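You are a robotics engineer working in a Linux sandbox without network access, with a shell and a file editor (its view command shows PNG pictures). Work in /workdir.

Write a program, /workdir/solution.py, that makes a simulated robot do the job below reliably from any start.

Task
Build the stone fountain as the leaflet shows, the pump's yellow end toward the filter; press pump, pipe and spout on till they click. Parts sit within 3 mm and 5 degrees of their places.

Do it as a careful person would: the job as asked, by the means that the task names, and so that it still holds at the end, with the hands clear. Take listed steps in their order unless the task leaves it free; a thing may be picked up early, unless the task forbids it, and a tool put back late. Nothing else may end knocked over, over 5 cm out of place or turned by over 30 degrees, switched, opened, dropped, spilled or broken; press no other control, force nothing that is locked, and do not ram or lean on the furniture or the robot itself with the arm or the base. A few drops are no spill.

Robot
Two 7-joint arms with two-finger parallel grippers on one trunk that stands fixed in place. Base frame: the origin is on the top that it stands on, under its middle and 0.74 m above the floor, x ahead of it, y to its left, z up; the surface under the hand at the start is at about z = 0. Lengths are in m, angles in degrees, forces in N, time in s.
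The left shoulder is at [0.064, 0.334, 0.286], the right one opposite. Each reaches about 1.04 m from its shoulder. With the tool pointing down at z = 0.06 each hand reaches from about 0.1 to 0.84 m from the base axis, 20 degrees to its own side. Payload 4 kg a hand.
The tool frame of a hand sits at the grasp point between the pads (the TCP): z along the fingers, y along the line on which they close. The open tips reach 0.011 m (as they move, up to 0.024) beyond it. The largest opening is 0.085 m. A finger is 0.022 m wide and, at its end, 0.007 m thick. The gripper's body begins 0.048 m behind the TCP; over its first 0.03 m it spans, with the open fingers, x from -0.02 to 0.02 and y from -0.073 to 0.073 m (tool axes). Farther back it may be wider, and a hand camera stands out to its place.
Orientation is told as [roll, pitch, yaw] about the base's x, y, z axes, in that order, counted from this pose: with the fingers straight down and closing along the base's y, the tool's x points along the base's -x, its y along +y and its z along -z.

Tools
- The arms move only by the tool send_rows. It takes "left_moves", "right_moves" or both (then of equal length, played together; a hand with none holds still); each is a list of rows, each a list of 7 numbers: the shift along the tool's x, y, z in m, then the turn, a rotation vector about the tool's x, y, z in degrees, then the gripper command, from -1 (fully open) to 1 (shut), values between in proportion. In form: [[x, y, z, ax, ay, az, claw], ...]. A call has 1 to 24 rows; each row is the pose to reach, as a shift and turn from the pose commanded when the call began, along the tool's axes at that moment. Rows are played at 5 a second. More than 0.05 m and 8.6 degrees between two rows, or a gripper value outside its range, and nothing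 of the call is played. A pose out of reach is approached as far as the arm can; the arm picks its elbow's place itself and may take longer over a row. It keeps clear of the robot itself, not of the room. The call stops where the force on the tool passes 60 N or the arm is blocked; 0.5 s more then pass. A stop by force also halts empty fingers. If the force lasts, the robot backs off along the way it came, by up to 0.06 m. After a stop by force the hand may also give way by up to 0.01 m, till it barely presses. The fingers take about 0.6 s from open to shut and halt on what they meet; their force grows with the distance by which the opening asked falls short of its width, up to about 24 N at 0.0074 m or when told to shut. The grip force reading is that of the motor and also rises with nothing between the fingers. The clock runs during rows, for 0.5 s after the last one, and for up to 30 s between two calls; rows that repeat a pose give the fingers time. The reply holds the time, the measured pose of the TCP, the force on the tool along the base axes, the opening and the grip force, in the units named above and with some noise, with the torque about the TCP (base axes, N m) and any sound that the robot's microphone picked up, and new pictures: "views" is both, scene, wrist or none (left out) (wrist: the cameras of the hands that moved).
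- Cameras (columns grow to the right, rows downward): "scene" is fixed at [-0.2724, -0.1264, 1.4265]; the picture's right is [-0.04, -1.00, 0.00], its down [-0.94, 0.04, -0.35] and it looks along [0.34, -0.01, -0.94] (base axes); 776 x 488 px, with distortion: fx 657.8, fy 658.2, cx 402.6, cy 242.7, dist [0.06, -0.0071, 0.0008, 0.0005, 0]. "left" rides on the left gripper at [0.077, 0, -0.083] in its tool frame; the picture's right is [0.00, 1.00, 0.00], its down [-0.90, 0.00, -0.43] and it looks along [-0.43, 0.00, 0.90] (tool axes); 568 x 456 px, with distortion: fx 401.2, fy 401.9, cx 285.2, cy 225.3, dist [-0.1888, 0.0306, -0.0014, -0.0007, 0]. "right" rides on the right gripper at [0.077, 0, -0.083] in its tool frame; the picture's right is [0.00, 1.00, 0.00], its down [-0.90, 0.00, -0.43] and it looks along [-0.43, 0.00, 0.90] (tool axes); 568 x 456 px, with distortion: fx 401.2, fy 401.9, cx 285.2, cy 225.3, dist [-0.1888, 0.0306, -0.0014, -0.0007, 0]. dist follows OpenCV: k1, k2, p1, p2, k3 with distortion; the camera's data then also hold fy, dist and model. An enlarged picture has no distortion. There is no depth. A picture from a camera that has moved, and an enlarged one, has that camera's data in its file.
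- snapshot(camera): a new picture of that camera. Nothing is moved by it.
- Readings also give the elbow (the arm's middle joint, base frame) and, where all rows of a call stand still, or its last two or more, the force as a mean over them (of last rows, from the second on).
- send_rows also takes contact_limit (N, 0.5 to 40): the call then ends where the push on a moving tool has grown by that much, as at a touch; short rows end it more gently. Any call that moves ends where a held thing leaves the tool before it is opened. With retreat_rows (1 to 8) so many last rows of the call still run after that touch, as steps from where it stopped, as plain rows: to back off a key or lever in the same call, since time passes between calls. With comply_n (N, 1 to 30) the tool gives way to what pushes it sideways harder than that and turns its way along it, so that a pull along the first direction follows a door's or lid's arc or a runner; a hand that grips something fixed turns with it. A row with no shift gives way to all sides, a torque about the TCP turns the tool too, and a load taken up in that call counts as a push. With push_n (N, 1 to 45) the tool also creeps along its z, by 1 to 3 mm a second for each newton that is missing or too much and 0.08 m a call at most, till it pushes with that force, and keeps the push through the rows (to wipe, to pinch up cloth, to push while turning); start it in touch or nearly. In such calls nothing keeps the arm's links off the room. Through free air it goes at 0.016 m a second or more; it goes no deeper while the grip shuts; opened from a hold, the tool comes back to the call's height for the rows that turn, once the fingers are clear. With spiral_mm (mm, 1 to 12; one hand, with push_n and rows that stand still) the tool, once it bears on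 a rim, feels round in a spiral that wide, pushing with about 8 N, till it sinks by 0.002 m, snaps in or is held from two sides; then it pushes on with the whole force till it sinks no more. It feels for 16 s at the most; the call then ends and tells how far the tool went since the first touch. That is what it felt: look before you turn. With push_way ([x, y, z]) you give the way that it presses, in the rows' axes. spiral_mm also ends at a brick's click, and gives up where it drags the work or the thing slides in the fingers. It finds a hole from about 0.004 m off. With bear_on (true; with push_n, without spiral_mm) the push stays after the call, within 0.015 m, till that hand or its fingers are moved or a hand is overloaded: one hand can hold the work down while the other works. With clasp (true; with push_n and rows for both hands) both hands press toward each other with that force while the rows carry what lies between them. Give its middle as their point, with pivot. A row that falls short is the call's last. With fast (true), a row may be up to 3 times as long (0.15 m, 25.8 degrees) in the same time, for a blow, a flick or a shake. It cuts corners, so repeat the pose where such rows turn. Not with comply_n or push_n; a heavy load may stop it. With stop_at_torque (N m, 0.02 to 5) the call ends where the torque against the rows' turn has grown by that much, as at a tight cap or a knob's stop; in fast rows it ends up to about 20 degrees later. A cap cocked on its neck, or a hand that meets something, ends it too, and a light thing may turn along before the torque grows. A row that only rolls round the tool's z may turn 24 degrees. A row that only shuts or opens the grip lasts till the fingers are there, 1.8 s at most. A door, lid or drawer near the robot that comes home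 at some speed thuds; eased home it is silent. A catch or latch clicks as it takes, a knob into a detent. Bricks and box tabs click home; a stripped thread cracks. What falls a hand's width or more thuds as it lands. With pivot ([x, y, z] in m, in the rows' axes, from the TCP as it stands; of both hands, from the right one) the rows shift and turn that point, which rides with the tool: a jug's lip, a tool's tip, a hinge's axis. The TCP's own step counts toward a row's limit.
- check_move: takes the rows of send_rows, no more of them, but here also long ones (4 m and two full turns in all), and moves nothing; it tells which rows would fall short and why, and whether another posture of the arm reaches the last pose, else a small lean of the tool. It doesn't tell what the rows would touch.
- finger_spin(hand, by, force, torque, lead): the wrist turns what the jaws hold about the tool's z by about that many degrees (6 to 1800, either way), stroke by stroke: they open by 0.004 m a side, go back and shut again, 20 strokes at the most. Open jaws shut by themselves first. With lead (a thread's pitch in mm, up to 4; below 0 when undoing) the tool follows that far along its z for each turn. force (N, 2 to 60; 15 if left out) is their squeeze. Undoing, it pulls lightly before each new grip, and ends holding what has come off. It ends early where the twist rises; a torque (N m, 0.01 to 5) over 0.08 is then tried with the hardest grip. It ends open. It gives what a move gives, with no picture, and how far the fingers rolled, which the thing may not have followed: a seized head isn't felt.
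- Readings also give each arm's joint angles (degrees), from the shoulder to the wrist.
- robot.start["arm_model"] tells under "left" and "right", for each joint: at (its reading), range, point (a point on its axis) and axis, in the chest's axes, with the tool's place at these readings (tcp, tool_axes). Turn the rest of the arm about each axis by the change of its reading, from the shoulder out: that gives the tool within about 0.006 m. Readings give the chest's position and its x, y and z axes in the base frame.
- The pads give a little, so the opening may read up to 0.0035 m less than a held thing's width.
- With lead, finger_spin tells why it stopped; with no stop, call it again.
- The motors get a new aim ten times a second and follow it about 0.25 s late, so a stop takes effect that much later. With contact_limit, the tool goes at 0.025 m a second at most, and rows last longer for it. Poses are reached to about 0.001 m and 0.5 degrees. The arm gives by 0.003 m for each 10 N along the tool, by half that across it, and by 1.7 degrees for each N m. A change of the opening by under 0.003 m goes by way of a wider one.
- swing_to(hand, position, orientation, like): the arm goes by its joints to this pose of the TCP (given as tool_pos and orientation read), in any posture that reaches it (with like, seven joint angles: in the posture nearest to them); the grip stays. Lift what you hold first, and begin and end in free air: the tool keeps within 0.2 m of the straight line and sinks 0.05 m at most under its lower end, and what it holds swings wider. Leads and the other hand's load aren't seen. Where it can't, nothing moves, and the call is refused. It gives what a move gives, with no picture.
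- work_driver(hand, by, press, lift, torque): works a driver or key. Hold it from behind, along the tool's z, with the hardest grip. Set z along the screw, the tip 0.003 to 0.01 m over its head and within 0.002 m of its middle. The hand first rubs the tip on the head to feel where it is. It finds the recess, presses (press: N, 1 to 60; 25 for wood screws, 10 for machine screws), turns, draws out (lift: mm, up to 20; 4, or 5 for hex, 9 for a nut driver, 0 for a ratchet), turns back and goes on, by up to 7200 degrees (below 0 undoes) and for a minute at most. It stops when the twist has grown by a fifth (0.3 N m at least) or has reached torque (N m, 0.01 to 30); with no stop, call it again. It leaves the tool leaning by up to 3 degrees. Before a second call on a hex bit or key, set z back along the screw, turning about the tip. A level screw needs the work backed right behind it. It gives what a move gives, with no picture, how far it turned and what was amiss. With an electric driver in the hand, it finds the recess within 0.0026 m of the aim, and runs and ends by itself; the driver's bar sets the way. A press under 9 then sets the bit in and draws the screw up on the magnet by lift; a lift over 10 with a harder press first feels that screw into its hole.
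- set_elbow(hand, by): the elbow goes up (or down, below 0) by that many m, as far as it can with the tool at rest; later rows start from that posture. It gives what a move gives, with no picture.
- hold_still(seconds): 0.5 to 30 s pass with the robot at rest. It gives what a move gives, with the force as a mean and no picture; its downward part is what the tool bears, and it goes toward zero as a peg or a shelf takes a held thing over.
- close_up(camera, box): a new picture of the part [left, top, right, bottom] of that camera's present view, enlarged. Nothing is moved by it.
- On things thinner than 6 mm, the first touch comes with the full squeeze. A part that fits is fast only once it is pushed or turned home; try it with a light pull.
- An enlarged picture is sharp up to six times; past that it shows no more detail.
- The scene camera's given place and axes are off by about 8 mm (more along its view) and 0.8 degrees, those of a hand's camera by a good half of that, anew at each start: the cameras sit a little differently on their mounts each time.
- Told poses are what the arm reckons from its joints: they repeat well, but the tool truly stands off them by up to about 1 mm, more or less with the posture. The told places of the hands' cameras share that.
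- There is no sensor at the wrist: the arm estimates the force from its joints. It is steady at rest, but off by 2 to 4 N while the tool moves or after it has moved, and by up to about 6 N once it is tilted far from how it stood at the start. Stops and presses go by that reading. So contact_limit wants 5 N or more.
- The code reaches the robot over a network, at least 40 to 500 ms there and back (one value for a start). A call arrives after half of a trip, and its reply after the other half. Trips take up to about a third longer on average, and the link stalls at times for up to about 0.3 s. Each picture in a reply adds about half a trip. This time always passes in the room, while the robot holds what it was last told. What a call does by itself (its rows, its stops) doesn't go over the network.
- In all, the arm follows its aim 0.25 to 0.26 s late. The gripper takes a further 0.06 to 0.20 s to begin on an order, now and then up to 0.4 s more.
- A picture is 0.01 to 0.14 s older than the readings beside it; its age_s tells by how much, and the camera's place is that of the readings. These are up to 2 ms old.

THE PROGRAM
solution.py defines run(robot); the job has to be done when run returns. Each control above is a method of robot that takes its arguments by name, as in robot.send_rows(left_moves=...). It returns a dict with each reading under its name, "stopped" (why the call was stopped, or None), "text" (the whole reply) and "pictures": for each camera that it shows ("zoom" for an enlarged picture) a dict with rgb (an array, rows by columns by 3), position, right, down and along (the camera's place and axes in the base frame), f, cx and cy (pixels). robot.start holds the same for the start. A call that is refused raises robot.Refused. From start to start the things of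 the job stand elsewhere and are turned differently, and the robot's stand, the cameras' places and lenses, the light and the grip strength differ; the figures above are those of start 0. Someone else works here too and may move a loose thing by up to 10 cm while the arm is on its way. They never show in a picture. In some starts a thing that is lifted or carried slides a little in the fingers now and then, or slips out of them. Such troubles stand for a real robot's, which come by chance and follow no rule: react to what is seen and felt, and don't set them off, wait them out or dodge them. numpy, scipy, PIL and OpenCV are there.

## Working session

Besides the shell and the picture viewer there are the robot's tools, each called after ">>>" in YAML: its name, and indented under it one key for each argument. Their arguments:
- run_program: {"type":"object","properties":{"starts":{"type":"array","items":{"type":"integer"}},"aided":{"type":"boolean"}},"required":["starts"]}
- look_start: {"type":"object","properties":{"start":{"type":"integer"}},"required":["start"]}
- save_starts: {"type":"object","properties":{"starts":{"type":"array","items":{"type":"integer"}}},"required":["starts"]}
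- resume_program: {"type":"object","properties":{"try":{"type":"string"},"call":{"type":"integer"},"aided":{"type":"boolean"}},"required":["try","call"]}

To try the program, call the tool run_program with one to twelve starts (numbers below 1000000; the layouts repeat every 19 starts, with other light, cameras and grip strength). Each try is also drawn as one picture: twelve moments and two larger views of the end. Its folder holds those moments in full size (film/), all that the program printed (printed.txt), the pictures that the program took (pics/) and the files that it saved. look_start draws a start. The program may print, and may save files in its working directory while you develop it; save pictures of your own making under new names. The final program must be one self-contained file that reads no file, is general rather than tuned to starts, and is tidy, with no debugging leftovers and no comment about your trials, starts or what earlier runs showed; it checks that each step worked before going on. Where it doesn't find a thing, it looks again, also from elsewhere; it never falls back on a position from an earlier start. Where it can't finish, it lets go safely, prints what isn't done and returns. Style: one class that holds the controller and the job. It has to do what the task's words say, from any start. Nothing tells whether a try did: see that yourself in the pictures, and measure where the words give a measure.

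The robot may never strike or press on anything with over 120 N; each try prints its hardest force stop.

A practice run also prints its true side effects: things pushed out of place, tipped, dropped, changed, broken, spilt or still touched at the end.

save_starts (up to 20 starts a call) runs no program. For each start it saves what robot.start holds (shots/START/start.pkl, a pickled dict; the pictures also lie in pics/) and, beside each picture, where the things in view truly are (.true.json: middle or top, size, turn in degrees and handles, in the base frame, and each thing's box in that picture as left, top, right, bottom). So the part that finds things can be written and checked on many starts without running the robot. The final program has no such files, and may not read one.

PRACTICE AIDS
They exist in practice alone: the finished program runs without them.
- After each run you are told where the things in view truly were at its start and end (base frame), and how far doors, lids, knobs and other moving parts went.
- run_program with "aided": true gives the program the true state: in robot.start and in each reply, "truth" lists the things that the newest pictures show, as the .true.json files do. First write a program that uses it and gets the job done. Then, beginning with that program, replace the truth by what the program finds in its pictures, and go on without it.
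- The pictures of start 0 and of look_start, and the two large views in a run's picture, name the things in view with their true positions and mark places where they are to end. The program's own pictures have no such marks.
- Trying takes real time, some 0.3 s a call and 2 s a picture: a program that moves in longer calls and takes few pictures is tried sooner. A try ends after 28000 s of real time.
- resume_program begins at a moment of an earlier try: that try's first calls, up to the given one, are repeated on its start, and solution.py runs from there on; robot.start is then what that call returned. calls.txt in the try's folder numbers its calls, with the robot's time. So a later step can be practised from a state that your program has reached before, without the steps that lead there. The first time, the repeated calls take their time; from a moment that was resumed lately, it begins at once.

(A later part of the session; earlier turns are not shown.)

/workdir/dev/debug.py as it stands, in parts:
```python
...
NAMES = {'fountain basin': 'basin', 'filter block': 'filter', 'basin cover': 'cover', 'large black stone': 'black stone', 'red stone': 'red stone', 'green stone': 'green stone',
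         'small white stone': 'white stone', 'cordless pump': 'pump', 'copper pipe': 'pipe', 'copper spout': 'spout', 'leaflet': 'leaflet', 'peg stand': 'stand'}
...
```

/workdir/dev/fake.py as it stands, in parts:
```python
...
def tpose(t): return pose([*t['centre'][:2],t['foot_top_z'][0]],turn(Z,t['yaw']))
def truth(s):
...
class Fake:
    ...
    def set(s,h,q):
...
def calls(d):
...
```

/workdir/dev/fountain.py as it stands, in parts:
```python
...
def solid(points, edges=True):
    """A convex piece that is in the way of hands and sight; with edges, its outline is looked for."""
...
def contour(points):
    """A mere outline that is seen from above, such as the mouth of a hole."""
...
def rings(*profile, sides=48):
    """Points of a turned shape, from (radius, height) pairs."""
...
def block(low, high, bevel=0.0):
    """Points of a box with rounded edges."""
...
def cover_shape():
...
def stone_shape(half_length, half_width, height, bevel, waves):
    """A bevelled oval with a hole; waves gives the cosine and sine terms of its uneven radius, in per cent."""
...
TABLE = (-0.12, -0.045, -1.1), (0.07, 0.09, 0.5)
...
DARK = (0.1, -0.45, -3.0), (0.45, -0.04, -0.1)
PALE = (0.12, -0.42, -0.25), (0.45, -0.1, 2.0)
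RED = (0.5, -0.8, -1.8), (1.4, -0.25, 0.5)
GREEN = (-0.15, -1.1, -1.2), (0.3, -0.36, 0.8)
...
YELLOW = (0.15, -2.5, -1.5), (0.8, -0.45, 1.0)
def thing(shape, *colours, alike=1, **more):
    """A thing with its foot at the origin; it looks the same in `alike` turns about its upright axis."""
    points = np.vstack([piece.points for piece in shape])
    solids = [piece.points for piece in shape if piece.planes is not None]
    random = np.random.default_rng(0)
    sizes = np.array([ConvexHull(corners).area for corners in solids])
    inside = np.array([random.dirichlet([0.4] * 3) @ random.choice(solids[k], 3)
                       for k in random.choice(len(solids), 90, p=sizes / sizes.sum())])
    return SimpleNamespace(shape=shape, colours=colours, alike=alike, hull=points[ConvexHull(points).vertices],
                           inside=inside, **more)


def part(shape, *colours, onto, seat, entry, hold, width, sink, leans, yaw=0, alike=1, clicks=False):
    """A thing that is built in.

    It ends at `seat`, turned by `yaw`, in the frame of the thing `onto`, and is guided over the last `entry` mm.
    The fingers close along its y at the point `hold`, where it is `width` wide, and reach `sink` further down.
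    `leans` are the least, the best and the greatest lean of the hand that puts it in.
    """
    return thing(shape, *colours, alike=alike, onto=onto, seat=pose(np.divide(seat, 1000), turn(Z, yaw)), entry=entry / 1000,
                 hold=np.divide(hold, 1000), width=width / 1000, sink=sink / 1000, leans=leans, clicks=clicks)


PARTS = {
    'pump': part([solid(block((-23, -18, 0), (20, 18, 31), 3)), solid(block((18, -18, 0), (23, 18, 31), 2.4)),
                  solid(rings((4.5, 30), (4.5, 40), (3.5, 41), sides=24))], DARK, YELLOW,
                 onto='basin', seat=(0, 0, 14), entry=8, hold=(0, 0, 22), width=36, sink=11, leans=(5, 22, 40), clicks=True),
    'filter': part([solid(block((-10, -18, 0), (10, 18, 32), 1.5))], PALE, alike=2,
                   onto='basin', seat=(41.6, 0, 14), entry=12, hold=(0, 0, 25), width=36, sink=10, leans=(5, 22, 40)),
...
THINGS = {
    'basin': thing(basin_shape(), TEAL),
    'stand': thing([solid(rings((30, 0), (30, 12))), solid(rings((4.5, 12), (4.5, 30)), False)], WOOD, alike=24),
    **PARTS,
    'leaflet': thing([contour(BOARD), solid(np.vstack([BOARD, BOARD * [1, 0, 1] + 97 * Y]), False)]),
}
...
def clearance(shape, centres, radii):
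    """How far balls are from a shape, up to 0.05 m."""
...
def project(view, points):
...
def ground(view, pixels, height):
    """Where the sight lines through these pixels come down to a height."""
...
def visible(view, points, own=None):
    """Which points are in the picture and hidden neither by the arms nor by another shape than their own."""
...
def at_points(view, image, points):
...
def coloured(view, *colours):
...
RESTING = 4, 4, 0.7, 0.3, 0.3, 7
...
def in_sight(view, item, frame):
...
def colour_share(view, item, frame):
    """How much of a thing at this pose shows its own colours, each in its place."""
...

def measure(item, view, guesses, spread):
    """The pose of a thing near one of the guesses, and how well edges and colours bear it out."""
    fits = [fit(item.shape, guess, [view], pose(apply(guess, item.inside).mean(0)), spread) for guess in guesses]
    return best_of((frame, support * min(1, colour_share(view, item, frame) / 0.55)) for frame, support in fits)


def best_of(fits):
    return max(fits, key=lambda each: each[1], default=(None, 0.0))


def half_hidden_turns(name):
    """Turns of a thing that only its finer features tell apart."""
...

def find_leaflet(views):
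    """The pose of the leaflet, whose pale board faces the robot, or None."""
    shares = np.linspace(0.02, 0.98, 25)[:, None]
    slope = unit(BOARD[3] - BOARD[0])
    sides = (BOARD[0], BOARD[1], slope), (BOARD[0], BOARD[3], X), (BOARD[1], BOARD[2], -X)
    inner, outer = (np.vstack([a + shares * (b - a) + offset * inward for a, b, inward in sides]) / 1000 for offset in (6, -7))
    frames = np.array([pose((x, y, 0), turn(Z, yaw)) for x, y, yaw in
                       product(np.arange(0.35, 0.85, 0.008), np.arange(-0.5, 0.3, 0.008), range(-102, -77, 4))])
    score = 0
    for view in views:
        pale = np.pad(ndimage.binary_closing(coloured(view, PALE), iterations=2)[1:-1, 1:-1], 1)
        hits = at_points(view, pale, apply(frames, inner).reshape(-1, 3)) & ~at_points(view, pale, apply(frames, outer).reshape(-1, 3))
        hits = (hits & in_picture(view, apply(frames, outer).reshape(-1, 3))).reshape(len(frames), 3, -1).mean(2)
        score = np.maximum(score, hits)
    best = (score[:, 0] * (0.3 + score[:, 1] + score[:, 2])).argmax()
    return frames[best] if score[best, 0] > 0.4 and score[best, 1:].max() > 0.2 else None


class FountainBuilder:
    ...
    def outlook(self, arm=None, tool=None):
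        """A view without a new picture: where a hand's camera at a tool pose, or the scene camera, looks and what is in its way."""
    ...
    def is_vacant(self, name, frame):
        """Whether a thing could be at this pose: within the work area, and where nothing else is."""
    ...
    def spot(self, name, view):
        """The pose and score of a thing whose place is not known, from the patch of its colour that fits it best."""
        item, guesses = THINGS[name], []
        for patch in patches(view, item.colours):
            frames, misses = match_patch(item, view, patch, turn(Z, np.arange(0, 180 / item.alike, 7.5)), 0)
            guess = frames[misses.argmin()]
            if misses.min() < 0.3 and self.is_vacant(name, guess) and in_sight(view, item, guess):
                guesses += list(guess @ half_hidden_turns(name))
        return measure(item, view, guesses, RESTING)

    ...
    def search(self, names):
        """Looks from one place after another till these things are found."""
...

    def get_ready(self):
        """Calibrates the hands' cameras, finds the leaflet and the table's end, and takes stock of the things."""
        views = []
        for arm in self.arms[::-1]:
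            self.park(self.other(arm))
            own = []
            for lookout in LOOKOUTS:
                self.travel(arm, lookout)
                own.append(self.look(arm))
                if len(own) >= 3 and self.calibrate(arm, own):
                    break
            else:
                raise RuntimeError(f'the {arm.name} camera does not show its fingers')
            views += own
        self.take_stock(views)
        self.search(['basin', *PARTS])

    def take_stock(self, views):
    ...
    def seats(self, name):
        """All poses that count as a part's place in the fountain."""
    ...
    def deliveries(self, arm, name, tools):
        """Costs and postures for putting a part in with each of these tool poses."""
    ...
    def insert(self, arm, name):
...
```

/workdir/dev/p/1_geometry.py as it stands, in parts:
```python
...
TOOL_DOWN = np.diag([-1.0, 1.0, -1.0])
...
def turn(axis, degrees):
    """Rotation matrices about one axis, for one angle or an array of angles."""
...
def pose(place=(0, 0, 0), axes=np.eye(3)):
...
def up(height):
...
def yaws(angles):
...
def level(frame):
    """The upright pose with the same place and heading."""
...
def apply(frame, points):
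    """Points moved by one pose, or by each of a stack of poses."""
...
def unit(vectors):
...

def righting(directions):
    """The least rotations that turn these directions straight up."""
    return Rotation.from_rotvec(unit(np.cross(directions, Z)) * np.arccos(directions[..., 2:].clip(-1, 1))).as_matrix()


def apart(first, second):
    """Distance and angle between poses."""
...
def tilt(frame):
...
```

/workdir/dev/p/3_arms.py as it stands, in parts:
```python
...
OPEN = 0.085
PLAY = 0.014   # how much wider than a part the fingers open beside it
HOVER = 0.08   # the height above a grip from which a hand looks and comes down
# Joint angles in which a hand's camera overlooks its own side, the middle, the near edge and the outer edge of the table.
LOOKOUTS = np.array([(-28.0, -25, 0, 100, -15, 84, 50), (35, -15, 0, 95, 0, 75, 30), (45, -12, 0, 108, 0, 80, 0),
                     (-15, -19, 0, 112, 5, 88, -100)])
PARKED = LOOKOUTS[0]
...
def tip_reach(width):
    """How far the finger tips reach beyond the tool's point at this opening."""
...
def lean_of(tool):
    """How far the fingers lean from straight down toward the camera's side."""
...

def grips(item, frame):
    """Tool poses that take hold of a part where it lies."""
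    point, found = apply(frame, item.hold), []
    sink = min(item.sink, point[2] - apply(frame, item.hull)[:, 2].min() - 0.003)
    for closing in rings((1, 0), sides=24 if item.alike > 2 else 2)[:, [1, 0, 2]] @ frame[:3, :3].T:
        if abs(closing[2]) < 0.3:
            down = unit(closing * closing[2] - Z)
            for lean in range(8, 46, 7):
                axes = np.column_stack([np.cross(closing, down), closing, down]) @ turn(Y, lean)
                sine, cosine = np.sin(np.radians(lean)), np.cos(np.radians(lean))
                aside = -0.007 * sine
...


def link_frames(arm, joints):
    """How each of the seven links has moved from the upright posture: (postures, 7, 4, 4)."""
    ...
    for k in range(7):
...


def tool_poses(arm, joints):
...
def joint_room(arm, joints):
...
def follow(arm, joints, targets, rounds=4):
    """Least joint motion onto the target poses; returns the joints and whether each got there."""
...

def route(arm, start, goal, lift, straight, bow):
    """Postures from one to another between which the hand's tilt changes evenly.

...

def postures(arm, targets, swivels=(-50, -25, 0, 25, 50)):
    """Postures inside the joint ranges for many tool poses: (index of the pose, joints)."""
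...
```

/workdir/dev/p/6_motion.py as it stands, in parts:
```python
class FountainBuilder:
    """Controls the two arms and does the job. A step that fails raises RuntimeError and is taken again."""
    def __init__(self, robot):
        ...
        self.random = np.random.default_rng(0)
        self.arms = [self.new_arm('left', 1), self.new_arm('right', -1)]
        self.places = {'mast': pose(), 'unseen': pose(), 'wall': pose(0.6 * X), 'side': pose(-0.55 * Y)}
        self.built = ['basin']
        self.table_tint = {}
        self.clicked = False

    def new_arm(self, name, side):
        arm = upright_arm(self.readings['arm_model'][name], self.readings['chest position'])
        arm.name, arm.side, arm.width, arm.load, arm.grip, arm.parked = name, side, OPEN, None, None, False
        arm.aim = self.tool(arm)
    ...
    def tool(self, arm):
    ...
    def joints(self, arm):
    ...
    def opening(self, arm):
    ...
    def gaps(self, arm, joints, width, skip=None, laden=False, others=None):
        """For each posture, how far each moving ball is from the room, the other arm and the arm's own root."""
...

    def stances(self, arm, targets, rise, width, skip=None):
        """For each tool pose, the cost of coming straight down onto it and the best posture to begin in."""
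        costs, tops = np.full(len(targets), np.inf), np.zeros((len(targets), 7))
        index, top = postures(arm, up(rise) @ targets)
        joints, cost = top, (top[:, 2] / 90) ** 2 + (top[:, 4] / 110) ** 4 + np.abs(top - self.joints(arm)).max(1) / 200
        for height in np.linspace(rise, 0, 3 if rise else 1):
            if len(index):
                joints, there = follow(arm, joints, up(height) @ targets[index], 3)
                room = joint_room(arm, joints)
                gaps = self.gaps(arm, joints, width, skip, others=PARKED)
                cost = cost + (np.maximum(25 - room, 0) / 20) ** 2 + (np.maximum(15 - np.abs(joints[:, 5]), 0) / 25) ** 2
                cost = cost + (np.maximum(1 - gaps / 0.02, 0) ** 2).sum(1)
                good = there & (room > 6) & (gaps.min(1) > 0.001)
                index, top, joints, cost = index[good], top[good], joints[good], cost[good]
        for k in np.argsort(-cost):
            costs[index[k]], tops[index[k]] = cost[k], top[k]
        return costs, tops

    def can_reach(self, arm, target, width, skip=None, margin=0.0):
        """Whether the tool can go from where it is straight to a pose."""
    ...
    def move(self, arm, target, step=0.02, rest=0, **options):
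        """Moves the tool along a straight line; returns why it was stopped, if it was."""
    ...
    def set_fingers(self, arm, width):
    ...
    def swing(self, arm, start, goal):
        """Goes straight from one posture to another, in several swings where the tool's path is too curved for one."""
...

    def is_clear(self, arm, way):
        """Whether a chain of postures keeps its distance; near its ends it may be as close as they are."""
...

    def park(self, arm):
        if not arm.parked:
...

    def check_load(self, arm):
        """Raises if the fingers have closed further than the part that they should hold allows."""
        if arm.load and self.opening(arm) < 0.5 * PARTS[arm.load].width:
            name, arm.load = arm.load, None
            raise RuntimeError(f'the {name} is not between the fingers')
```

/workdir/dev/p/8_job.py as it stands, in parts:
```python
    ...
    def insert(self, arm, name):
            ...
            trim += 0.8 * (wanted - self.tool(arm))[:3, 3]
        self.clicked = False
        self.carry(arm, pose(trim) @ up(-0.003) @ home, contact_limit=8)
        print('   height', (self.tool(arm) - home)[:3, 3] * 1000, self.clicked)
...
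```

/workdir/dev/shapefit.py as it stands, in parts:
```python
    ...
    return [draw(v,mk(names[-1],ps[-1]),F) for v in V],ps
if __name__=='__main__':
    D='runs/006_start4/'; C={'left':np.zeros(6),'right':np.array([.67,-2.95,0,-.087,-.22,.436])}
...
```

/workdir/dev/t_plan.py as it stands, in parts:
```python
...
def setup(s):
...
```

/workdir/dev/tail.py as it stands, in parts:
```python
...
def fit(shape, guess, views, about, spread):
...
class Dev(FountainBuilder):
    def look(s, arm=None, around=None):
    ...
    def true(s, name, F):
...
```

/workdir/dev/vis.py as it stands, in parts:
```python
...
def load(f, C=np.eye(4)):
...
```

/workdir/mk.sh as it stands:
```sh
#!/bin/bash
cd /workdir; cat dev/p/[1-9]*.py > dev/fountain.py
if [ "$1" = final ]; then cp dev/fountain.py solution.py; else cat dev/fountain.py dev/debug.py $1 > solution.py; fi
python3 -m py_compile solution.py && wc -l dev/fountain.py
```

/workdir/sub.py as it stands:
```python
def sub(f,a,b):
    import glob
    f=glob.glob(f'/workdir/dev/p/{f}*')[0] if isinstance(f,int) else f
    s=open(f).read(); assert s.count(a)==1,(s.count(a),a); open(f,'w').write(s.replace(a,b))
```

```bash
cd /workdir && sed -n '/PLAN black/,$p' runs/019_start5/log.txt | cut -c1-200 | sed 's/  */ /g' | head -48; grep -B4 "setback: the cover" runs/019_start3/log.txt | cut -c1-200 | sed 's/  */ /g';  grep -B2 -E "setback: the (cover|filter)" runs/019_start5/log.txt | cut -c1-200 | sed 's/  */ /g'
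```

```text
PLAN black stone left cost 6.4 lean 36 [ 51. 72. -0. 31. -36. 68. 80.] 0.2s
 [143] t264 swing r [ 304.4 -368.6 470.1] F[0.0, -0.8, 0.0] o85.1/0 dq 3 q [-25 -25 1 100 -14 84 48] 
 [144] t267 swing l [542.7 68. 492. ] F[-1.2, 1.4, -2.1] o85.1/0 dq 2 q [ 14 18 -2 58 -23 84 57] 
 [145] t270 swing l [ 416.7 -374.2 102.3] F[-1.3, -0.9, -2.0] o85.1/0 dq 3 q [ 50 72 -3 31 -33 67 80] 
 [146] t271 send_ l [ 417. -374. 102.7] F[-0.8, -1.7, -1.8] o85.1/0 
SURVEY 147 lost [] new [] moved [] black stone [0.78 0.59] err [-0.07 0.31 -1.87] yaw 0.4 tilt 0.1/0 foot 0.0
 [148] t274 send_ l [ 416.1 -373.4 56.5] F[-0.1, 0.0, -0.1] o71.0/0 {'contact_limit': 10} 
SURVEY 149 lost [] new [] moved [] black stone [0.79 0.56] err [ 0.07 0.55 -1.91] yaw 0.6 tilt 0.2/0 foot 0.0
 [150] t276 send_ l [ 416.5 -372.9 22.1] F[-1.8, 0.2, -2.6] o71.0/0 {'contact_limit': 10} 
SURVEY 151 lost [] new [] moved [] black stone [0.73 0.51] err [ 0.18 0.55 -1.11] yaw 0.7 tilt 0.5/0 foot 0.0
 [152] t278 send_ l [ 416.7 -372.6 22.4] F[-1.0, -1.1, -2.4] o57.3/20 
 [153] t281 send_ l [ 416. -373.5 101.3] F[-0.3, 0.9, -0.6] o0.0/16 stopped in row 9 (left hand): the held thing left the tool; the commanded pose is now the measured one 
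setback: the black stone is not between the fingers
 [154] t284 send_ l [ 416.3 -373.2 181.6] F[-0.8, 1.2, -0.9] o0.0/15 {'contact_limit': 10} 
 [155] t286 send_ l [ 416.5 -373.2 181.6] F[-1.1, 0.7, -0.8] o84.8/0 
SURVEY 156 lost [] new ['black stone'] moved []
PLAN black stone right cost 8.1 lean 29 [ 34. 42. 37. 103. -2. 59. -126.] 0.1s
 [157] t288 swing l [ 402.2 -365.1 280.5] F[-0.2, -1.4, -2.9] o84.8/0 dq 5 q [ 52 66 0 10 -30 89 61] 
 [158] t291 swing l [535.8 77.4 488.4] F[-1.0, -0.5, 1.0] o84.8/0 dq 1 q [ 13 16 -2 62 -24 82 58] 
 [159] t294 swing l [304.5 368.2 488.1] F[-0.3, 0.5, -0.4] o84.8/0 dq 2 q [-26 -24 1 96 -14 86 48] 
 [160] t295 swing l [304.8 368.3 469.1] F[-0.1, 1.1, 1.3] o84.8/0 dq 2 q [-26 -25 1 100 -14 84 49] 
 [161] t304 swing r [ 423.3 -369.8 103. ] F[-0.1, -0.7, -0.5] o85.1/0 dq 0 q [ 34 42 37 103 -2 60 -127] 
 [162] t305 send_ r [ 423.3 -369.8 103. ] F[-0.4, -0.4, -0.5] o85.1/0 
SURVEY 163 lost [] new [] moved [] black stone [0.76 0.59] err [ 0.55 0.35 -1.4 ] yaw -0.3 tilt 0.0/0 foot 0.0
 [164] t308 send_ r [ 423.7 -369.9 57.6] F[-0.3, 0.3, 0.2] o71.0/0 {'contact_limit': 10} 
SURVEY 165 lost [] new [] moved [] black stone [0.74 0.53] err [ 0.61 0.41 -1.12] yaw -0.1 tilt 0.1/0 foot 0.0
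 [166] t310 send_ r [ 423.4 -370.7 23.6] F[-0.6, 0.4, -0.2] o71.0/0 {'contact_limit': 10} 
SURVEY 167 lost [] new [] moved [] black stone [0.72 0.47] err [ 0.78 0.54 -0.3 ] yaw -0.1 tilt 0.4/0 foot 0.0
 [168] t312 send_ r [ 423.5 -370.6 23.8] F[-0.4, 0.0, -1.3] o57.3/19 
 [169] t315 send_ r [ 423.8 -370.8 104. ] F[-0.8, 0.0, -1.2] o0.0/15 stopped in row 9 (right hand): the held thing left the tool; the commanded pose is now the measured one 
setback: the black stone is not between the fingers
 [170] t319 send_ r [ 424. -370.5 183.8] F[-0.5, -0.2, -1.4] o0.0/15 {'contact_limit': 10} 
 [171] t321 send_ r [ 424.1 -370.5 183.6] F[-0.4, 0.5, -2.0] o84.8/0 
SURVEY 172 lost [] new ['black stone'] moved []
PLAN black stone right cost 7.6 lean 29 [ 32. 45. 36. 98. -4. 65. -132.] 0.1s
 [173] t322 swing r [ 436. -351.8 103.2] F[-0.9, -0.3, 0.4] o84.8/0 dq 1 q [ 32 44 35 97 -4 66 -132] 
 [174] t323 send_ r [ 436. -351.8 103.3] F[-0.7, -0.7, -0.8] o84.8/0 
SURVEY 175 lost [] new [] moved [] black stone [0.78 0.58] err [ 0.53 -0.53 -1.23] yaw 0.3 tilt 0.0/0 foot 0.0
 [176] t326 send_ r [ 436.1 -352. 58.1] F[-1.1, 0.5, -2.0] o70.7/0 {'contact_limit': 10} 
SURVEY 177 lost [] new [] moved [] black stone [0.74 0.51] err [ 0.87 -0.46 -0.9 ] yaw 0.5 tilt 0.2/0 foot 0.0
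 [178] t329 send_ r [ 436.2 -351.9 23.5] F[-1.4, -0.4, -0.9] o70.7/0 {'contact_limit': 10} 
SURVEY 179 lost [] new [] moved [] black stone [0.69 0.48] err [ 0.58 -0.21 -0.26] yaw 0.5 tilt 0.4/0 foot 0.0
 [180] t330 send_ r [ 436.2 -351.8 23.7] F[-1.0, -0.5, -0.4] o57.3/20 
 [181] t332 send_ r [ 436.3 -351.8 103.3] F[-0.1, -0.1, -4.0] o57.3/20 
LOAD 182 black stone [0.75 0.75] change [-0.2 -0.29 -0.24] [ 0.03 -0.23 0.01] err [ 0.74 -0.48 0.29] yaw 0.6 tilt 0.7/0 foot 0.08
setback: the black stone cannot be put in as it is held
EXC in put_in
 self.insert(arm, name)
 [107] t254 send_ r [269.1 189.9 63.1] F[-0.9, 1.3, 1.6] o46.0/0 {'contact_limit': 10} 
SURVEY 108 lost [] new [] moved [] cover [0.82 0.57 0.7 0.69 0.7 0.61] err [ 1.55 -0.06 -1.19] yaw -0.6 tilt 0.0/0 foot 0.0
 [109] t258 send_ r [269.5 189.8 28.3] F[0.9, 1.8, 0.4] o46.0/0 {'contact_limit': 10} 
SURVEY 110 lost [] new [] moved [] cover [0.84 0.84 0.74 0.72 0.74 0.84] err [ 1.24 -0.03 -0.97] yaw -0.6 tilt 0.0/0 foot 0.0
setback: the cover is not where the hand went
--
 [120] t291 send_ r [269. 190.5 108.8] F[-0.4, 0.8, 1.1] o85.0/0 
SURVEY 121 lost [] new [] moved [] cover [0.83 0.55 0.71 0.67 0.71 0.83] err [ 1.32 0.22 -1.19] yaw -0.6 tilt 0.1/0 foot 0.0
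 [122] t295 send_ r [268.4 189.9 63.9] F[-0.4, 0.9, 1.2] o46.0/0 {'contact_limit': 10} 
SURVEY 123 lost [] new [] moved [] cover [0.81 0.57 0.7 0.69 0.7 0.82] err [ 1.14 -0.01 -1.06] yaw -0.6 tilt 0.0/0 foot 0.0
setback: the cover is not where the hand went
 [48] t93 send_ r [ 57.7 180.3 73. ] F[0.0, 0.4, 0.2] o49.9/0 {'contact_limit': 10} 
SURVEY 49 lost [] new [] moved ['filter'] filter [0.01 0.85] err [ 1.34 -0.02 -0.69] yaw 0.6 tilt 0.1/0 foot 0.0
setback: the filter is not where the hand went
--
 [110] t202 send_ r [434.9 312. 107.6] F[-0.7, 0.4, 1.2] o85.1/0 
SURVEY 111 lost [] new [] moved [] cover [0.86 0.54 0.73 0.68 0.73 0.86] err [ 0.33 0.31 -1.58] yaw -0.1 tilt 0.3/0 foot 0.0
setback: the cover is not where the hand went
```

```bash
cd /workdir
cat > /tmp/t.py <<'EOF'
import sys; sys.path.insert(0,'/workdir/dev')
from t_plan import *
for s,n in ((1,'red stone'),(3,'white stone'),(5,'black stone')):
    b=setup(s); C=calls(f'runs/019_start{s}'); r=[c[2] for c in C if 'left_tool_pos' in c[2]][-1]; b.readings=r; b.robot.st=dict(r)
    for k in PARTS:
        if k==n: break
        b.places[k]=b.seats(k)[0]
    arm=b.arms[s==5]; t=[t for t in r['truth'] if NAMES.get(t['name'])==n][0]; del b.places[n]; arm.load=n; arm.grip=inv(b.tool(arm))@tpose(t); arm.width=0
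    costs,tops=b.deliveries(arm,n,b.seats(n)@inv(arm.grip)); q=b.joints(arm); print(s,costs,q,tops)
    if s==5:
        i,Q=postures(arm,b.seats(n)@inv(arm.grip)); print(Q,joint_room(arm,Q),b.gaps(arm,Q,0.07,n).min(1)*1000); continue
    for lift in (None,0.03,0.1):
        way=route(arm,q,tops[0],lift,0.5,np.zeros(2)); print(way.round())
        J=np.vstack([np.linspace(a,c,6) for a,c in zip(way,way[1:])]); g=b.gaps(arm,J,0,laden=True); print((g.min(1)*1000).round(),g.argmin(1)+4)
EOF
python3 /tmp/t.py
```

```text
1 [2.2] [ 52.3  39.7 -37.6 113.   42.8  10.8  -6.8] [[ 44.54  18.05  -0.07 109.87 -25.45  27.17  44.26]]
[[ 52.  40. -38. 113.  43.  11.  -7.]
 [ 37.  27. -31. 115.   3.  14.  25.]
 [ 45.  18.  -0. 110. -25.  27.  44.]]
[21. 34. 35. 35. 35. 35. 35. 35. 35. 20. 15. 34.] [31 31  4  4  4  4  4  4  4 85 12 18]
[[ 52.  40. -38. 113.  43.  11.  -7.]
 [ 38.  30. -60. 102.  25.  36.   8.]
 [ 33.  18. -33. 107.  -5.  31.  29.]
 [ 46.  16.   2. 107. -23.  32.  41.]
 [ 45.  18.  -0. 110. -25.  27.  44.]]
[21.  5. -2.  3. 17. 14. 14. 35. 35. 35. 35. 35. 35. 35. 35. 35. 35. 35. 35. 35. 35. 35. 35. 34.] [31 31 31 31 31 91 91  4  4  4  4  4  4  4  4  4  4  4  4  4  4  4  4 18]
[[ 52.  40. -38. 113.  43.  11.  -7.]
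 [ 35.  25. -62.  93.  17.  47.  13.]
 [ 33.  13. -33.  99.  -7.  44.  30.]
 [ 50.  11.   6.  99. -18.  45.  35.]
 [ 45.  18.  -0. 110. -25.  27.  44.]]
[21. -2. -3. 16. -2.  6.  6. 24. 35. 35. 35. 35. 35. 35. 35. 35. 35. 35. 35. 35. 35. 35. 35. 34.] [31 31 31 91 91 83 83 83  4  4  4  4  4  4  4  4  4  4  4  4  4  4  4 18]
3 [1.64] [ 67.6  42.1  -1.3  88.6 -27.4  40.4  77.3] [[ 56.46  27.5   -0.03  86.72 -11.7   46.08  30.25]]
[[ 68.  42.  -1.  89. -27.  40.  77.]
 [ 56.  28.  -0.  87. -12.  46.  30.]]
[26. 35. 35. 30. 23. 35.] [31  4  4 17 77  4]
[[ 68.  42.  -1.  89. -27.  40.  77.]
 [ 70.  31.   3.  75. -22.  64.  67.]
 [ 57.  26.   0.  83. -11.  51.  29.]
 [ 56.  28.  -0.  87. -12.  46.  30.]]
[26. 13.  9. 15. 30. 24. 24. 31. 35. 35. 35. 35. 35. 35. 35. 35. 35. 35.] [31 31 31 31  7  7  7  7  4  4  4  4  4  4  4  4  4  4]
[[ 68.  42.  -1.  89. -27.  40.  77.]
 [ 71.  29.   4.  65. -21.  75.  62.]
 [ 57.  24.   1.  74. -10.  63.  27.]
 [ 56.  28.  -0.  87. -12.  46.  30.]]
[26.  9. 12. 33. 26. 20. 20. 31. 31. 34. 35. 35. 35. 35. 35. 35. 35. 35.] [31 31 31  7  7  7  7  7 31 31  4  4  4  4  4  4  4  4]
5 [3.97] [  32.6   44.4   36.2   97.7   -4.5   65.2 -131.2] [[-32.8   20.99 -80.98 126.72   3.28  27.86  40.4 ]]
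[[ -14.82   51.26  -73.35  137.77   96.08   27.74  -43.72]
 [  -2.03   34.    -47.03  138.12  133.46    2.98  -82.13]
 [  32.73   24.75    0.08  139.38  -94.98   23.01  145.57]
 [  68.9    31.12   49.07  140.61  -91.39   47.29  142.85]
 [  83.32   47.03   77.44  141.    -89.35   72.12  141.92]
 [ -14.82   51.28  -73.34  137.9   -83.62  -27.77  135.97]
 [  -2.22   34.13  -47.16  138.21  -46.46   -3.14   97.91]
 [  32.7    24.76    0.05  139.24   85.34  -22.99  -34.77]
 [  68.89   31.13   49.06  140.47   88.72  -47.29  -37.34]
 [  83.31   47.05   77.41  140.86   90.67  -72.13  -38.22]
 [ 161.25  -50.6   105.76  140.89   97.66   26.87  -43.98]
 [-100.62  -47.98 -103.48  137.93  -88.2    73.46  141.93]
 [ 161.24  -50.63  105.79  141.03  -82.02  -26.91  135.71]
 [-100.63  -47.99 -103.51  137.8    91.82  -73.47  -38.21]] [7.23 6.88 5.62 4.39 4.   7.1  6.79 5.76 4.53 4.14 4.11 7.07 3.97 7.2 ] [12.91 12.91 12.91 12.91 -4.4  12.91 12.91 12.91 12.91 -4.35 12.91 -5.44 12.91 -5.38]
```

```bash
cd /workdir && grep -h -A0 -E "o1[0-9]\.[0-9]/" runs/019_start*/log.txt | awk '{print $(NF-0), $(NF-1), $(NF-2)}' | grep -o "o1[0-9.]*/[0-9]*" | sort | uniq -c; python3 - <<'EOF'
import json
for t in json.load(open('/workdir/shots/0/pics/000_scene.true.json'))['things']: print(t['name'],t['size'],t['foot_top_z'])
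EOF
python3 show.py 019_start1 77 83 90 103 119 147 149 157 -x; grep -E "SURVEY.*(pipe|red|green|white) (stone )?\[" runs/019_start3/log.txt | cut -c30-130;  sed -n '/LOAD 34/,/inspect/p' runs/019_start3/log.txt | cut -c1-150
```

```text
      2 o12.0/22
fountain basin [0.22, 0.22, 0.064] [0.0, 0.064]
filter block [0.02, 0.036, 0.032] [0.0, 0.032]
basin cover [0.192, 0.192, 0.019] [0.0, 0.019]
large black stone [0.103, 0.057, 0.023] [0.0, 0.023]
red stone [0.085, 0.053, 0.021] [0.0, 0.021]
green stone [0.067, 0.046, 0.02] [0.0, 0.02]
small white stone [0.051, 0.039, 0.018] [0.0, 0.018]
cordless pump [0.046, 0.036, 0.041] [0.0, 0.041]
copper pipe [0.012, 0.012, 0.119] [0.012, 0.131]
copper spout [0.029, 0.029, 0.023] [0.0, 0.023]
leaflet [0.42, 0.193, 0.265] [0.0, 0.265]
peg stand [0.06, 0.06, 0.03] [0.0, 0.03]
d [] pipe [0.81] err [ 0.23  1.58 -1.15] yaw -4.9 tilt 0.3/0 foot 0.012
d [] pipe [0.83] err [ 0.68  1.51 -2.04] yaw -4.6 tilt 0.3/0 foot 0.012
d [] pipe [0.89] err [ 0.49  1.86 -3.25] yaw -5.5 tilt 0.2/0 foot 0.012
ed [] red stone [0.88 0.64] err [ 0.64 -1.57 -0.92] yaw -0.5 tilt 0.1/0 foot 0.0
ed [] red stone [0.86 0.6 ] err [ 0.74 -1.39 -1.13] yaw -0.5 tilt 0.1/0 foot 0.0
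ed [] red stone [0.85 0.55] err [ 0.68 -1.4  -0.84] yaw -0.6 tilt 0.1/0 foot 0.0
ed [] green stone [0.83 0.56] err [-1.61 -1.4  -0.26] yaw -1.2 tilt 0.2/0 foot 0.0
ed [] green stone [0.84 0.49] err [-2.08 -1.1  -0.74] yaw -1.1 tilt 0.3/0 foot 0.0
ed [] green stone [0.78 0.52] err [-1.69 -1.12 -1.2 ] yaw -0.4 tilt 0.3/0 foot 0.0
ed [] white stone [0.89 0.69] err [ 1.38  0.49 -0.99] yaw 0.1 tilt 0.4/0 foot 0.0
ed [] white stone [0.88 0.62] err [ 1.3   0.57 -0.75] yaw 0.2 tilt 0.4/0 foot 0.0
ed [] white stone [0.82 0.59] err [ 1.38  0.44 -0.26] yaw 0.7 tilt 0.5/0 foot 0.0
LOAD 34 pump [0.89 0.88] change [ 0.78 -0.04 -1.85] [-0.08 -2.24 -0.04] err [ 0.15 -0.03 -0.19] yaw 0.0 tilt 2.1/1 foot 0.038
  [35] t88 send_ l [ 347.5 -187.2   69.7] F[-0.9, -2.2, -0.4] o35.9/25 {'contact_limit': 8}   
  [36] t90 send_ l [ 347.6 -188.1   65.9] F[-1.8, -1.8, 0.1] o35.9/25 {'contact_limit': 8}   
  [37] t91 send_ l [ 347.6 -188.2   62.3] F[-1.3, -1.3, 0.1] o35.9/25 {'contact_limit': 8}   
  [38] t93 send_ l [ 347.3 -187.9   50.7] F[-1.8, -0.2, 2.3] o35.9/25 {'contact_limit': 8}  stopped in row 2 (left hand): the force on the tool change
   height [-0.18 -0.1  -0.2 ] True
   height [-0.18 -0.1  -0.2 ] True
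  [39] t94 send_ l [ 347.7 -188.6   51.1] F[-2.5, -2.6, 3.1] o50.3/0    
  [40] t96 send_ l [ 347.5 -188.3   91.6] F[-1.0, -0.4, 0.7] o50.3/0    
  [41] t98 send_ l [ 347.5 -188.7  120.8] F[-2.0, -1.6, 0.2] o85.0/0    
   inspect pump 0.8306456260597839 [ 0.21 -0.13 -0.06] [-0.38  0.12 -0.03]awk: cmd. line:1: (FILENAME=- FNR=3) fatal: attempt to access field -1
```

View /workdir/pics/a.png

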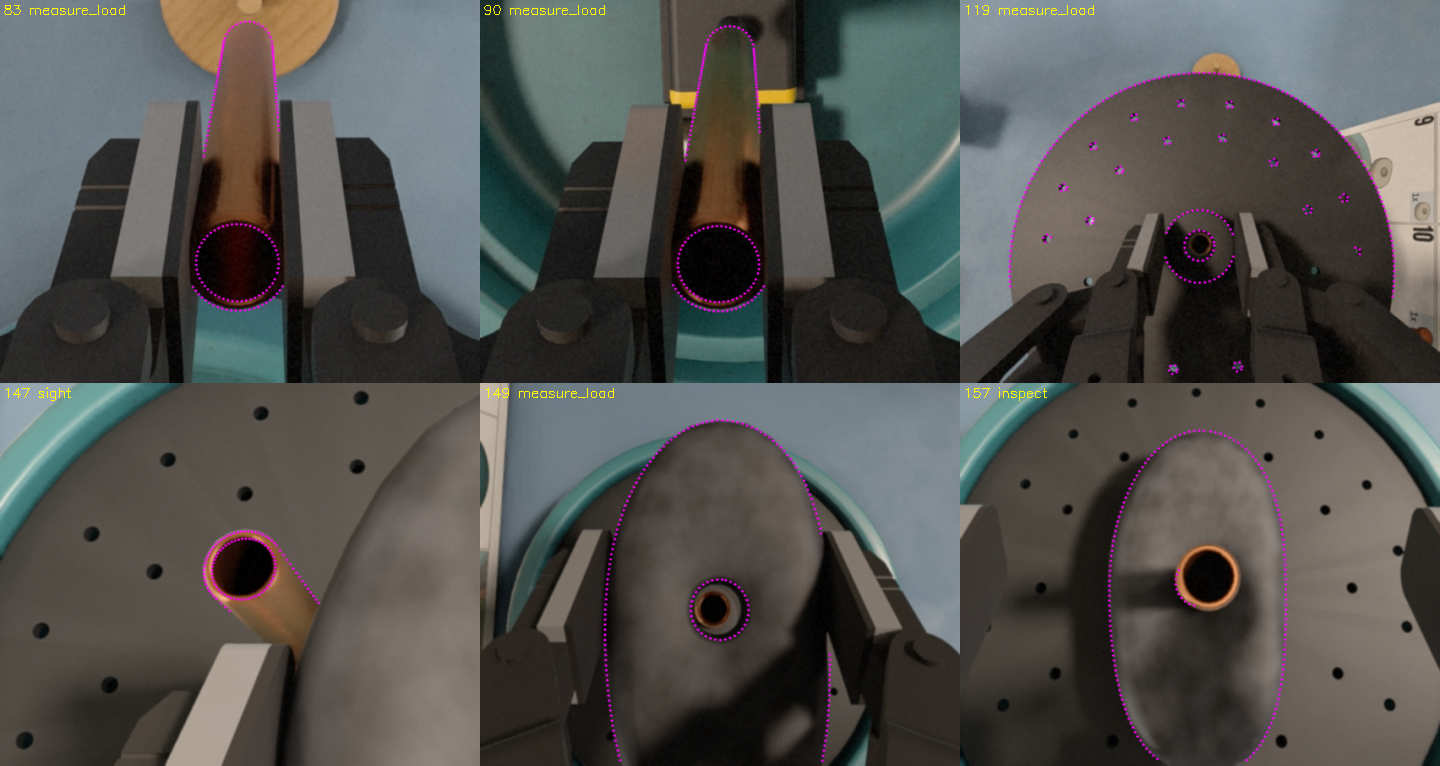

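```bash
cd /workdir && cp -r dev/p /tmp/p_019 && cat > /tmp/e.py <<'EOF'
import sys; sys.path.insert(0,'/workdir')
from sub import sub
import glob
def cut(n,a,b,new):
    f=glob.glob(f'/workdir/dev/p/{n}_*.py')[0]; s=open(f).read(); i=s.index(a); j=s.index(b,i) if b else len(s); open(f,'w').write(s[:i]+new+s[j:])
open('/workdir/sub.py','a').write('''
def cut(n,a,b,new):
    import glob
    f=glob.glob(f'/workdir/dev/p/{n}_*.py')[0]; s=open(f).read(); i=s.index(a); j=s.index(b,i) if b else len(s); open(f,'w').write(s[:i]+new+s[j:])
''')
cut(2,'def part(','BOARD =','''def hold(point, width, sink, across=Y):
    """The fingers close on a point where a part is `width` wide, and reach `sink` further down; across None is any way round."""
    return SimpleNamespace(point=np.divide(point, 1000), width=width / 1000, sink=sink / 1000, across=across)


def part(shape, *colours, onto, seat, entry, holds, leans, lying=(), yaw=0, alike=1, heavy=False, clicks=False, reversible=False):
    """A thing that is built in.

    It ends at `seat`, turned by `yaw`, in the frame of the thing `onto`, and is guided over the last `entry` mm.
    `leans` are the least, the best and the greatest lean of the hand that puts it in.
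    `lying` are the turns (axis, angle) in which it comes to rest when it has fallen over.
    """
    return thing(shape, *colours, alike=alike, onto=onto, seat=pose(np.divide(seat, 1000), turn(Z, yaw)), entry=entry / 1000,
                 holds=holds, leans=leans, attitudes=[np.eye(3)] + [turn(*each) for each in lying],
                 squeeze=0.008 if heavy else 0.004, clicks=clicks, reversible=reversible)


def stone(shape, colour, height, yaw, grip, leans):
    return part(shape, colour, onto='pipe', seat=(0, 0, height), entry=119 - height, yaw=yaw, holds=[grip], leans=leans,
                lying=[(Y, 180)], heavy=True)


SIDES = [(X, 90), (X, -90), (Y, 90), (Y, -90)]
PARTS = {
    'pump': part([solid(block((-23, -18, 0), (20, 18, 31), 3)), solid(block((18, -18, 0), (23, 18, 31), 2.4)),
                  solid(rings((4.5, 30), (4.5, 40), (3.5, 41), sides=24))], DARK, YELLOW,
                 onto='basin', seat=(0, 0, 14), entry=8, holds=[hold((0, 0, 22), 36, 11), hold((0, 0, 22), 46, 11, X)],
                 leans=(-20, 22, 45), lying=SIDES + [(X, 180)], clicks=True),
    'filter': part([solid(block((-10, -18, 0), (10, 18, 32), 1.5))], PALE, alike=2,
                   onto='basin', seat=(41.6, 0, 14), entry=12, leans=(-20, 22, 45), lying=SIDES, reversible=True,
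                   holds=[hold((0, 0, 25), 36, 10), hold((0, 0, 20), 20, 10, X), hold((0, 0, 16), 32, 10, Z)]),
    'pipe': part([solid(rings((6, 0), (6, 119))), contour(rings((5, 119)))], COPPER, alike=24,
                 onto='pump', seat=(0, 0, 31), entry=10, holds=[hold((0, 0, 107), 12, 13, None), hold((0, 0, 72), 12, 13, None)],
                 leans=(-50, 15, 35), lying=[(Y, 90)], clicks=True, reversible=True),
    'cover': part(cover_shape(), DARK, alike=6,
                  onto='pipe', seat=(0, 0, 7), entry=112, holds=[hold((0, 0, 14), 32, 8, None)], leans=(27, 36, 48), heavy=True),
    'black stone': stone(stone_shape(53.05, 28.9, 23, 6.9, [(-0.64, -2.3), (0, -0.29), (-0.44, -1.48), (-2.33, 0.1), (1.06, 0.59)]),
                         DARK, 26, 0, hold((4, 0, 12), 57, 9), (27, 36, 48)),
    'red stone': stone(stone_shape(43.7, 26.55, 21.3, 5.5, [(0.23, -0.66), (0, 0.35), (0.03, -1.79), (-2.49, -0.12), (-0.71, 1.49)]),
                       RED, 49, 25, hold((0, 0, 11), 52, 8), (17, 30, 50)),
    'green stone': stone(stone_shape(34.55, 23.75, 19.7, 5.1, [(0.53, -1.01), (0, 0.13), (2.92, -0.13), (-2.21, 0), (0.29, -0.29)]),
                         GREEN, 70.3, -20, hold((-3, 0, 11), 46.6, 8), (0, 25, 50)),
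    'white stone': stone(stone_shape(26.55, 20.3, 18, 5.2, [(0.13, 0.37), (0, 0.14), (1.77, 2.11), (-2.32, 0), (0.83, -0.2)]),
                         PALE, 90, 10, hold((0, 0, 10), 39.7, 7), (0, 25, 50)),
    'spout': part([solid(rings((8.5, 0), (8.5, 15))), solid(rings((8.5, 13), (13.3, 17.2), (14.5, 23.2))), contour(rings((13, 23.2)))],
                  COPPER, alike=24, onto='pipe', seat=(0, 0, 109), entry=10, leans=(-30, 15, 45), lying=[(Y, 75), (Y, 180)],
                  holds=[hold((0, 0, 21), 29, 11, None), hold((0, 0, 7), 17, 3, None)], clicks=True),
}
''')
sub(2,"hull=points[ConvexHull(points).vertices],\n                           inside=inside, **more)",
      "points=points, hull=points[ConvexHull(points).vertices],\n                           inside=inside, middle=(points.min(0) + points.max(0)) / 2, **more)")
sub(3,"HOVER = 0.08   # the height above a grip from which a hand looks and comes down\n",
"HOVER = 0.07   # the height above a grip from which a hand looks and comes down\nANY_LEAN = -45, 15, 70\n")
cut(3,'def grips(','def link_frames','''def awkwardness(tools, leans):
    """The cost of holding the hand in these poses, given its least, best and greatest lean."""
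    (least, best, most), lean, roll = leans, lean_of(tools), np.abs(tools[..., 2, 1])
    excess = np.abs(lean - lean.clip(least, most))
    cost = 2 * ((lean - best) / np.where(lean > best, most - best, best - least)) ** 2 + excess / 2 + 8 * roll
    return np.where((excess < 15) & (roll < 0.72), cost, np.inf)


def above(tools, height):
    """Tool poses drawn back from these, as steeply as the plane of the pads allows."""
    result = tools.copy()
    result[..., :3, 3] += height * unit(Z - tools[..., :3, 1] * tools[..., 2:3, 1])
    return result


def grips(item, place, frame):
    """Tool poses that take a part by one of its holds, where it lies, and touch it nowhere else."""
    point, points, tip, found = apply(frame, place.point), apply(frame, item.points), tip_reach(place.width), []
    sink = min(place.sink, point[2] - points[:, 2].min() - 0.0022)
    ways = turn(Z, np.arange(0, 360, 15)) @ Y if place.across is None else np.array([place.across, -place.across])
    for closing, lean in product(ways @ frame[:3, :3].T, range(-41, 72, 7)):
        down = unit(closing * closing[2] - Z)
        axes = np.column_stack([np.cross(closing, down), closing, down]) @ turn(Y, lean)
        sine, cosine = np.sin(np.radians(lean)), np.cos(np.radians(lean))
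        aside = -0.007 * sine
        depth = min(0.005 + (sink - 0.005 - (0.006 - abs(aside)) * abs(sine)) / cosine, 0.016)
        tool = pose(point - axes @ [aside, 0, tip - depth], axes)
        x, y, z = ((points - tool[:3, 3]) @ axes).T
        if not ((np.abs(x) < 0.011) & (z < tip - 0.002) & (np.abs(y) > place.width / 2 + 0.002) | (np.abs(x) < 0.026) & (z < -0.043)).any():
            found.append(tool)
    return np.reshape(found, (-1, 4, 4))


''')
cut(3,'def route(','def postures(','''def route(arm, start, goal, lifts, straight, bow):
    """Postures from one to another between which the hand's tilt changes evenly.

    The tool rises by `lifts` at the two ends; its curved path is pulled straight by a share and pushed aside by `bow`.
    """
    shares = np.linspace(0, 1, int(np.abs(goal - start).max() / 60) + 2 + (norm(bow) > 0.03))[:, None]
    joints = start + shares * (goal - start)
    tools = tool_poses(arm, joints)
    even = tools[0] + shares[..., None] * (tools[-1] - tools[0])
    tools[:, :3, :3] = righting(np.einsum('nij,nj->ni', tools[:, :3, :3], unit(even[:, 2, :3]))) @ tools[:, :3, :3]
    tools[:, :3, 3] += [straight, straight, 1] * (even - tools)[:, :3, 3] + np.sin(np.pi * shares) * bow
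    tools[:, 2, 3] += np.linspace(*lifts, len(shares))
    between = follow(arm, joints, tools, 8)[0].clip(arm.limits[:, 0] + 4, arm.limits[:, 1] - 4)
    return np.array([start, *between[int(lifts[0] == 0):len(between) - int(lifts[1] == 0)], goal])


''')
cut(5,'def measure(','def best_of','''def measure(item, views, guesses, spread):
    """The pose of a thing near one of the guesses, and how well edges and colours bear it out."""
    fits = [fit(item.shape, guess, views, pose(apply(guess, item.inside).mean(0)), spread) for guess in guesses]
    return best_of((frame, support * min(1, np.mean([colour_share(view, item, frame) for view in views]) / 0.55)) for frame, support in fits)


def slid(item, known, frame):
    """A known pose, shifted and turned on its support as little as it takes to match a measured one."""
    frames = frame @ like_turns(item)
    moved = level(frames[apart(frames, known)[1].argmin()] @ inv(known)) @ known
    return pose((apply(frame, item.middle) - apply(moved, item.middle)) * [1, 1, 0]) @ moved


def like_turns(item):
    return yaws(np.arange(item.alike) * 360 / item.alike)


def upended(item, frame):
    """The pose in which a part's main body fills the same space the other way up."""
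    return frame @ pose(item.shape[0].points[:, 2].max() * Z, turn(Y, 180))


''')
sub(5,'def find_leaflet(','''def likeness(item, frames, view, image, blur):
    """For many poses, how well the silhouette lies on contrasts and the body on the thing's colour, the image's last channel."""
    def look_up(pixels):
        return cv2.remap(image, pixels.reshape(len(frames), -1, 2).astype(np.float32), None, cv2.INTER_LINEAR,
                         borderMode=cv2.BORDER_REPLICATE)

    pixels = project(view, apply(frames, item.hull[::len(item.hull) // 45]))
    corners = np.take_along_axis(pixels, (pixels @ rings((1, 0), sides=16)[:, :2].T).argmax(1)[..., None], 1)[:, None]
    sides = np.roll(corners, -1, 2) - corners
    points = corners + np.array([0.1, 0.37, 0.63, 0.9])[:, None, None] * sides
    across = unit(sides[..., ::-1] * [1, -1]) * (blur + 0.5)
    step = look_up(points - across) - look_up(points + across)
    contrast = step[..., :3] ** 2 @ [4, 4, 1]
    weight = np.tile(np.sqrt(norm(sides[:, 0], axis=2)) + 1e-6, 4)
    edge = np.average(contrast / (contrast + 0.2 ** 2) + step[..., 3], 1, weight)
    return (edge + 0.3) * look_up(project(view, apply(frames, item.inside[:30])))[..., 3].mean(1)


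def tumbled(item, views, places):
    """The likeliest poses, in any attitude, of a part whose middle is near one of these places, by ever finer random samples."""
    random, count = np.random.default_rng(0), 9000
    frames = np.tile(np.eye(4), (count, 1, 1))
    frames[:, :3, :3] = turn(Z, random.uniform(0, 360, count)) @ random.choice(item.attitudes, count)
    frames[:, :3, 3] = random.choice(places, count)
    size = norm(item.hull - item.middle, axis=1).mean()
    for scatter, keep in zip(np.geomspace(0.006, 0.0007, 12), np.geomspace(150, 10, 12).astype(int)):
        brood = np.repeat(frames, max(1500 // len(frames), 1), 0)
        steps = random.normal(0, scatter, (len(brood), 6)) * random.random((len(brood), 1))
        brood[:, :3, 3] += steps[:, :3] * [1, 1, 2]
        brood[:, :3, :3] = Rotation.from_rotvec(2 * steps[:, 3:] / size).as_matrix() @ brood[:, :3, :3]
        score = 0
        for view in views:
            blur = 0.7 * scatter * view.f / norm(view.pose[:3, 3] - places.mean(0))
            image = cv2.GaussianBlur(np.dstack([view.tint, coloured(view, *item.colours)]).astype(np.float32), (0, 0), blur)
            score += likeness(item, brood @ pose(-item.middle), view, image, blur).reshape(len(frames), -1)
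        frames = brood.reshape(len(frames), -1, 4, 4)[np.arange(len(frames)), score.argmax(1)][np.argsort(-score.max(1))[:keep]]
    return frames @ pose(-item.middle)


def find_fallen(name, views, spot):
    """The pose and score of a part that lies somehow near a spot."""
    item, loose = PARTS[name], (2, 2, 3, 5, 5, 4)
    places = np.random.default_rng(0).uniform((-0.11, -0.11, 0.004), (0.11, 0.11, 0.17), (150000, 3)) + spot * [1, 1, 0]
    for view in views:
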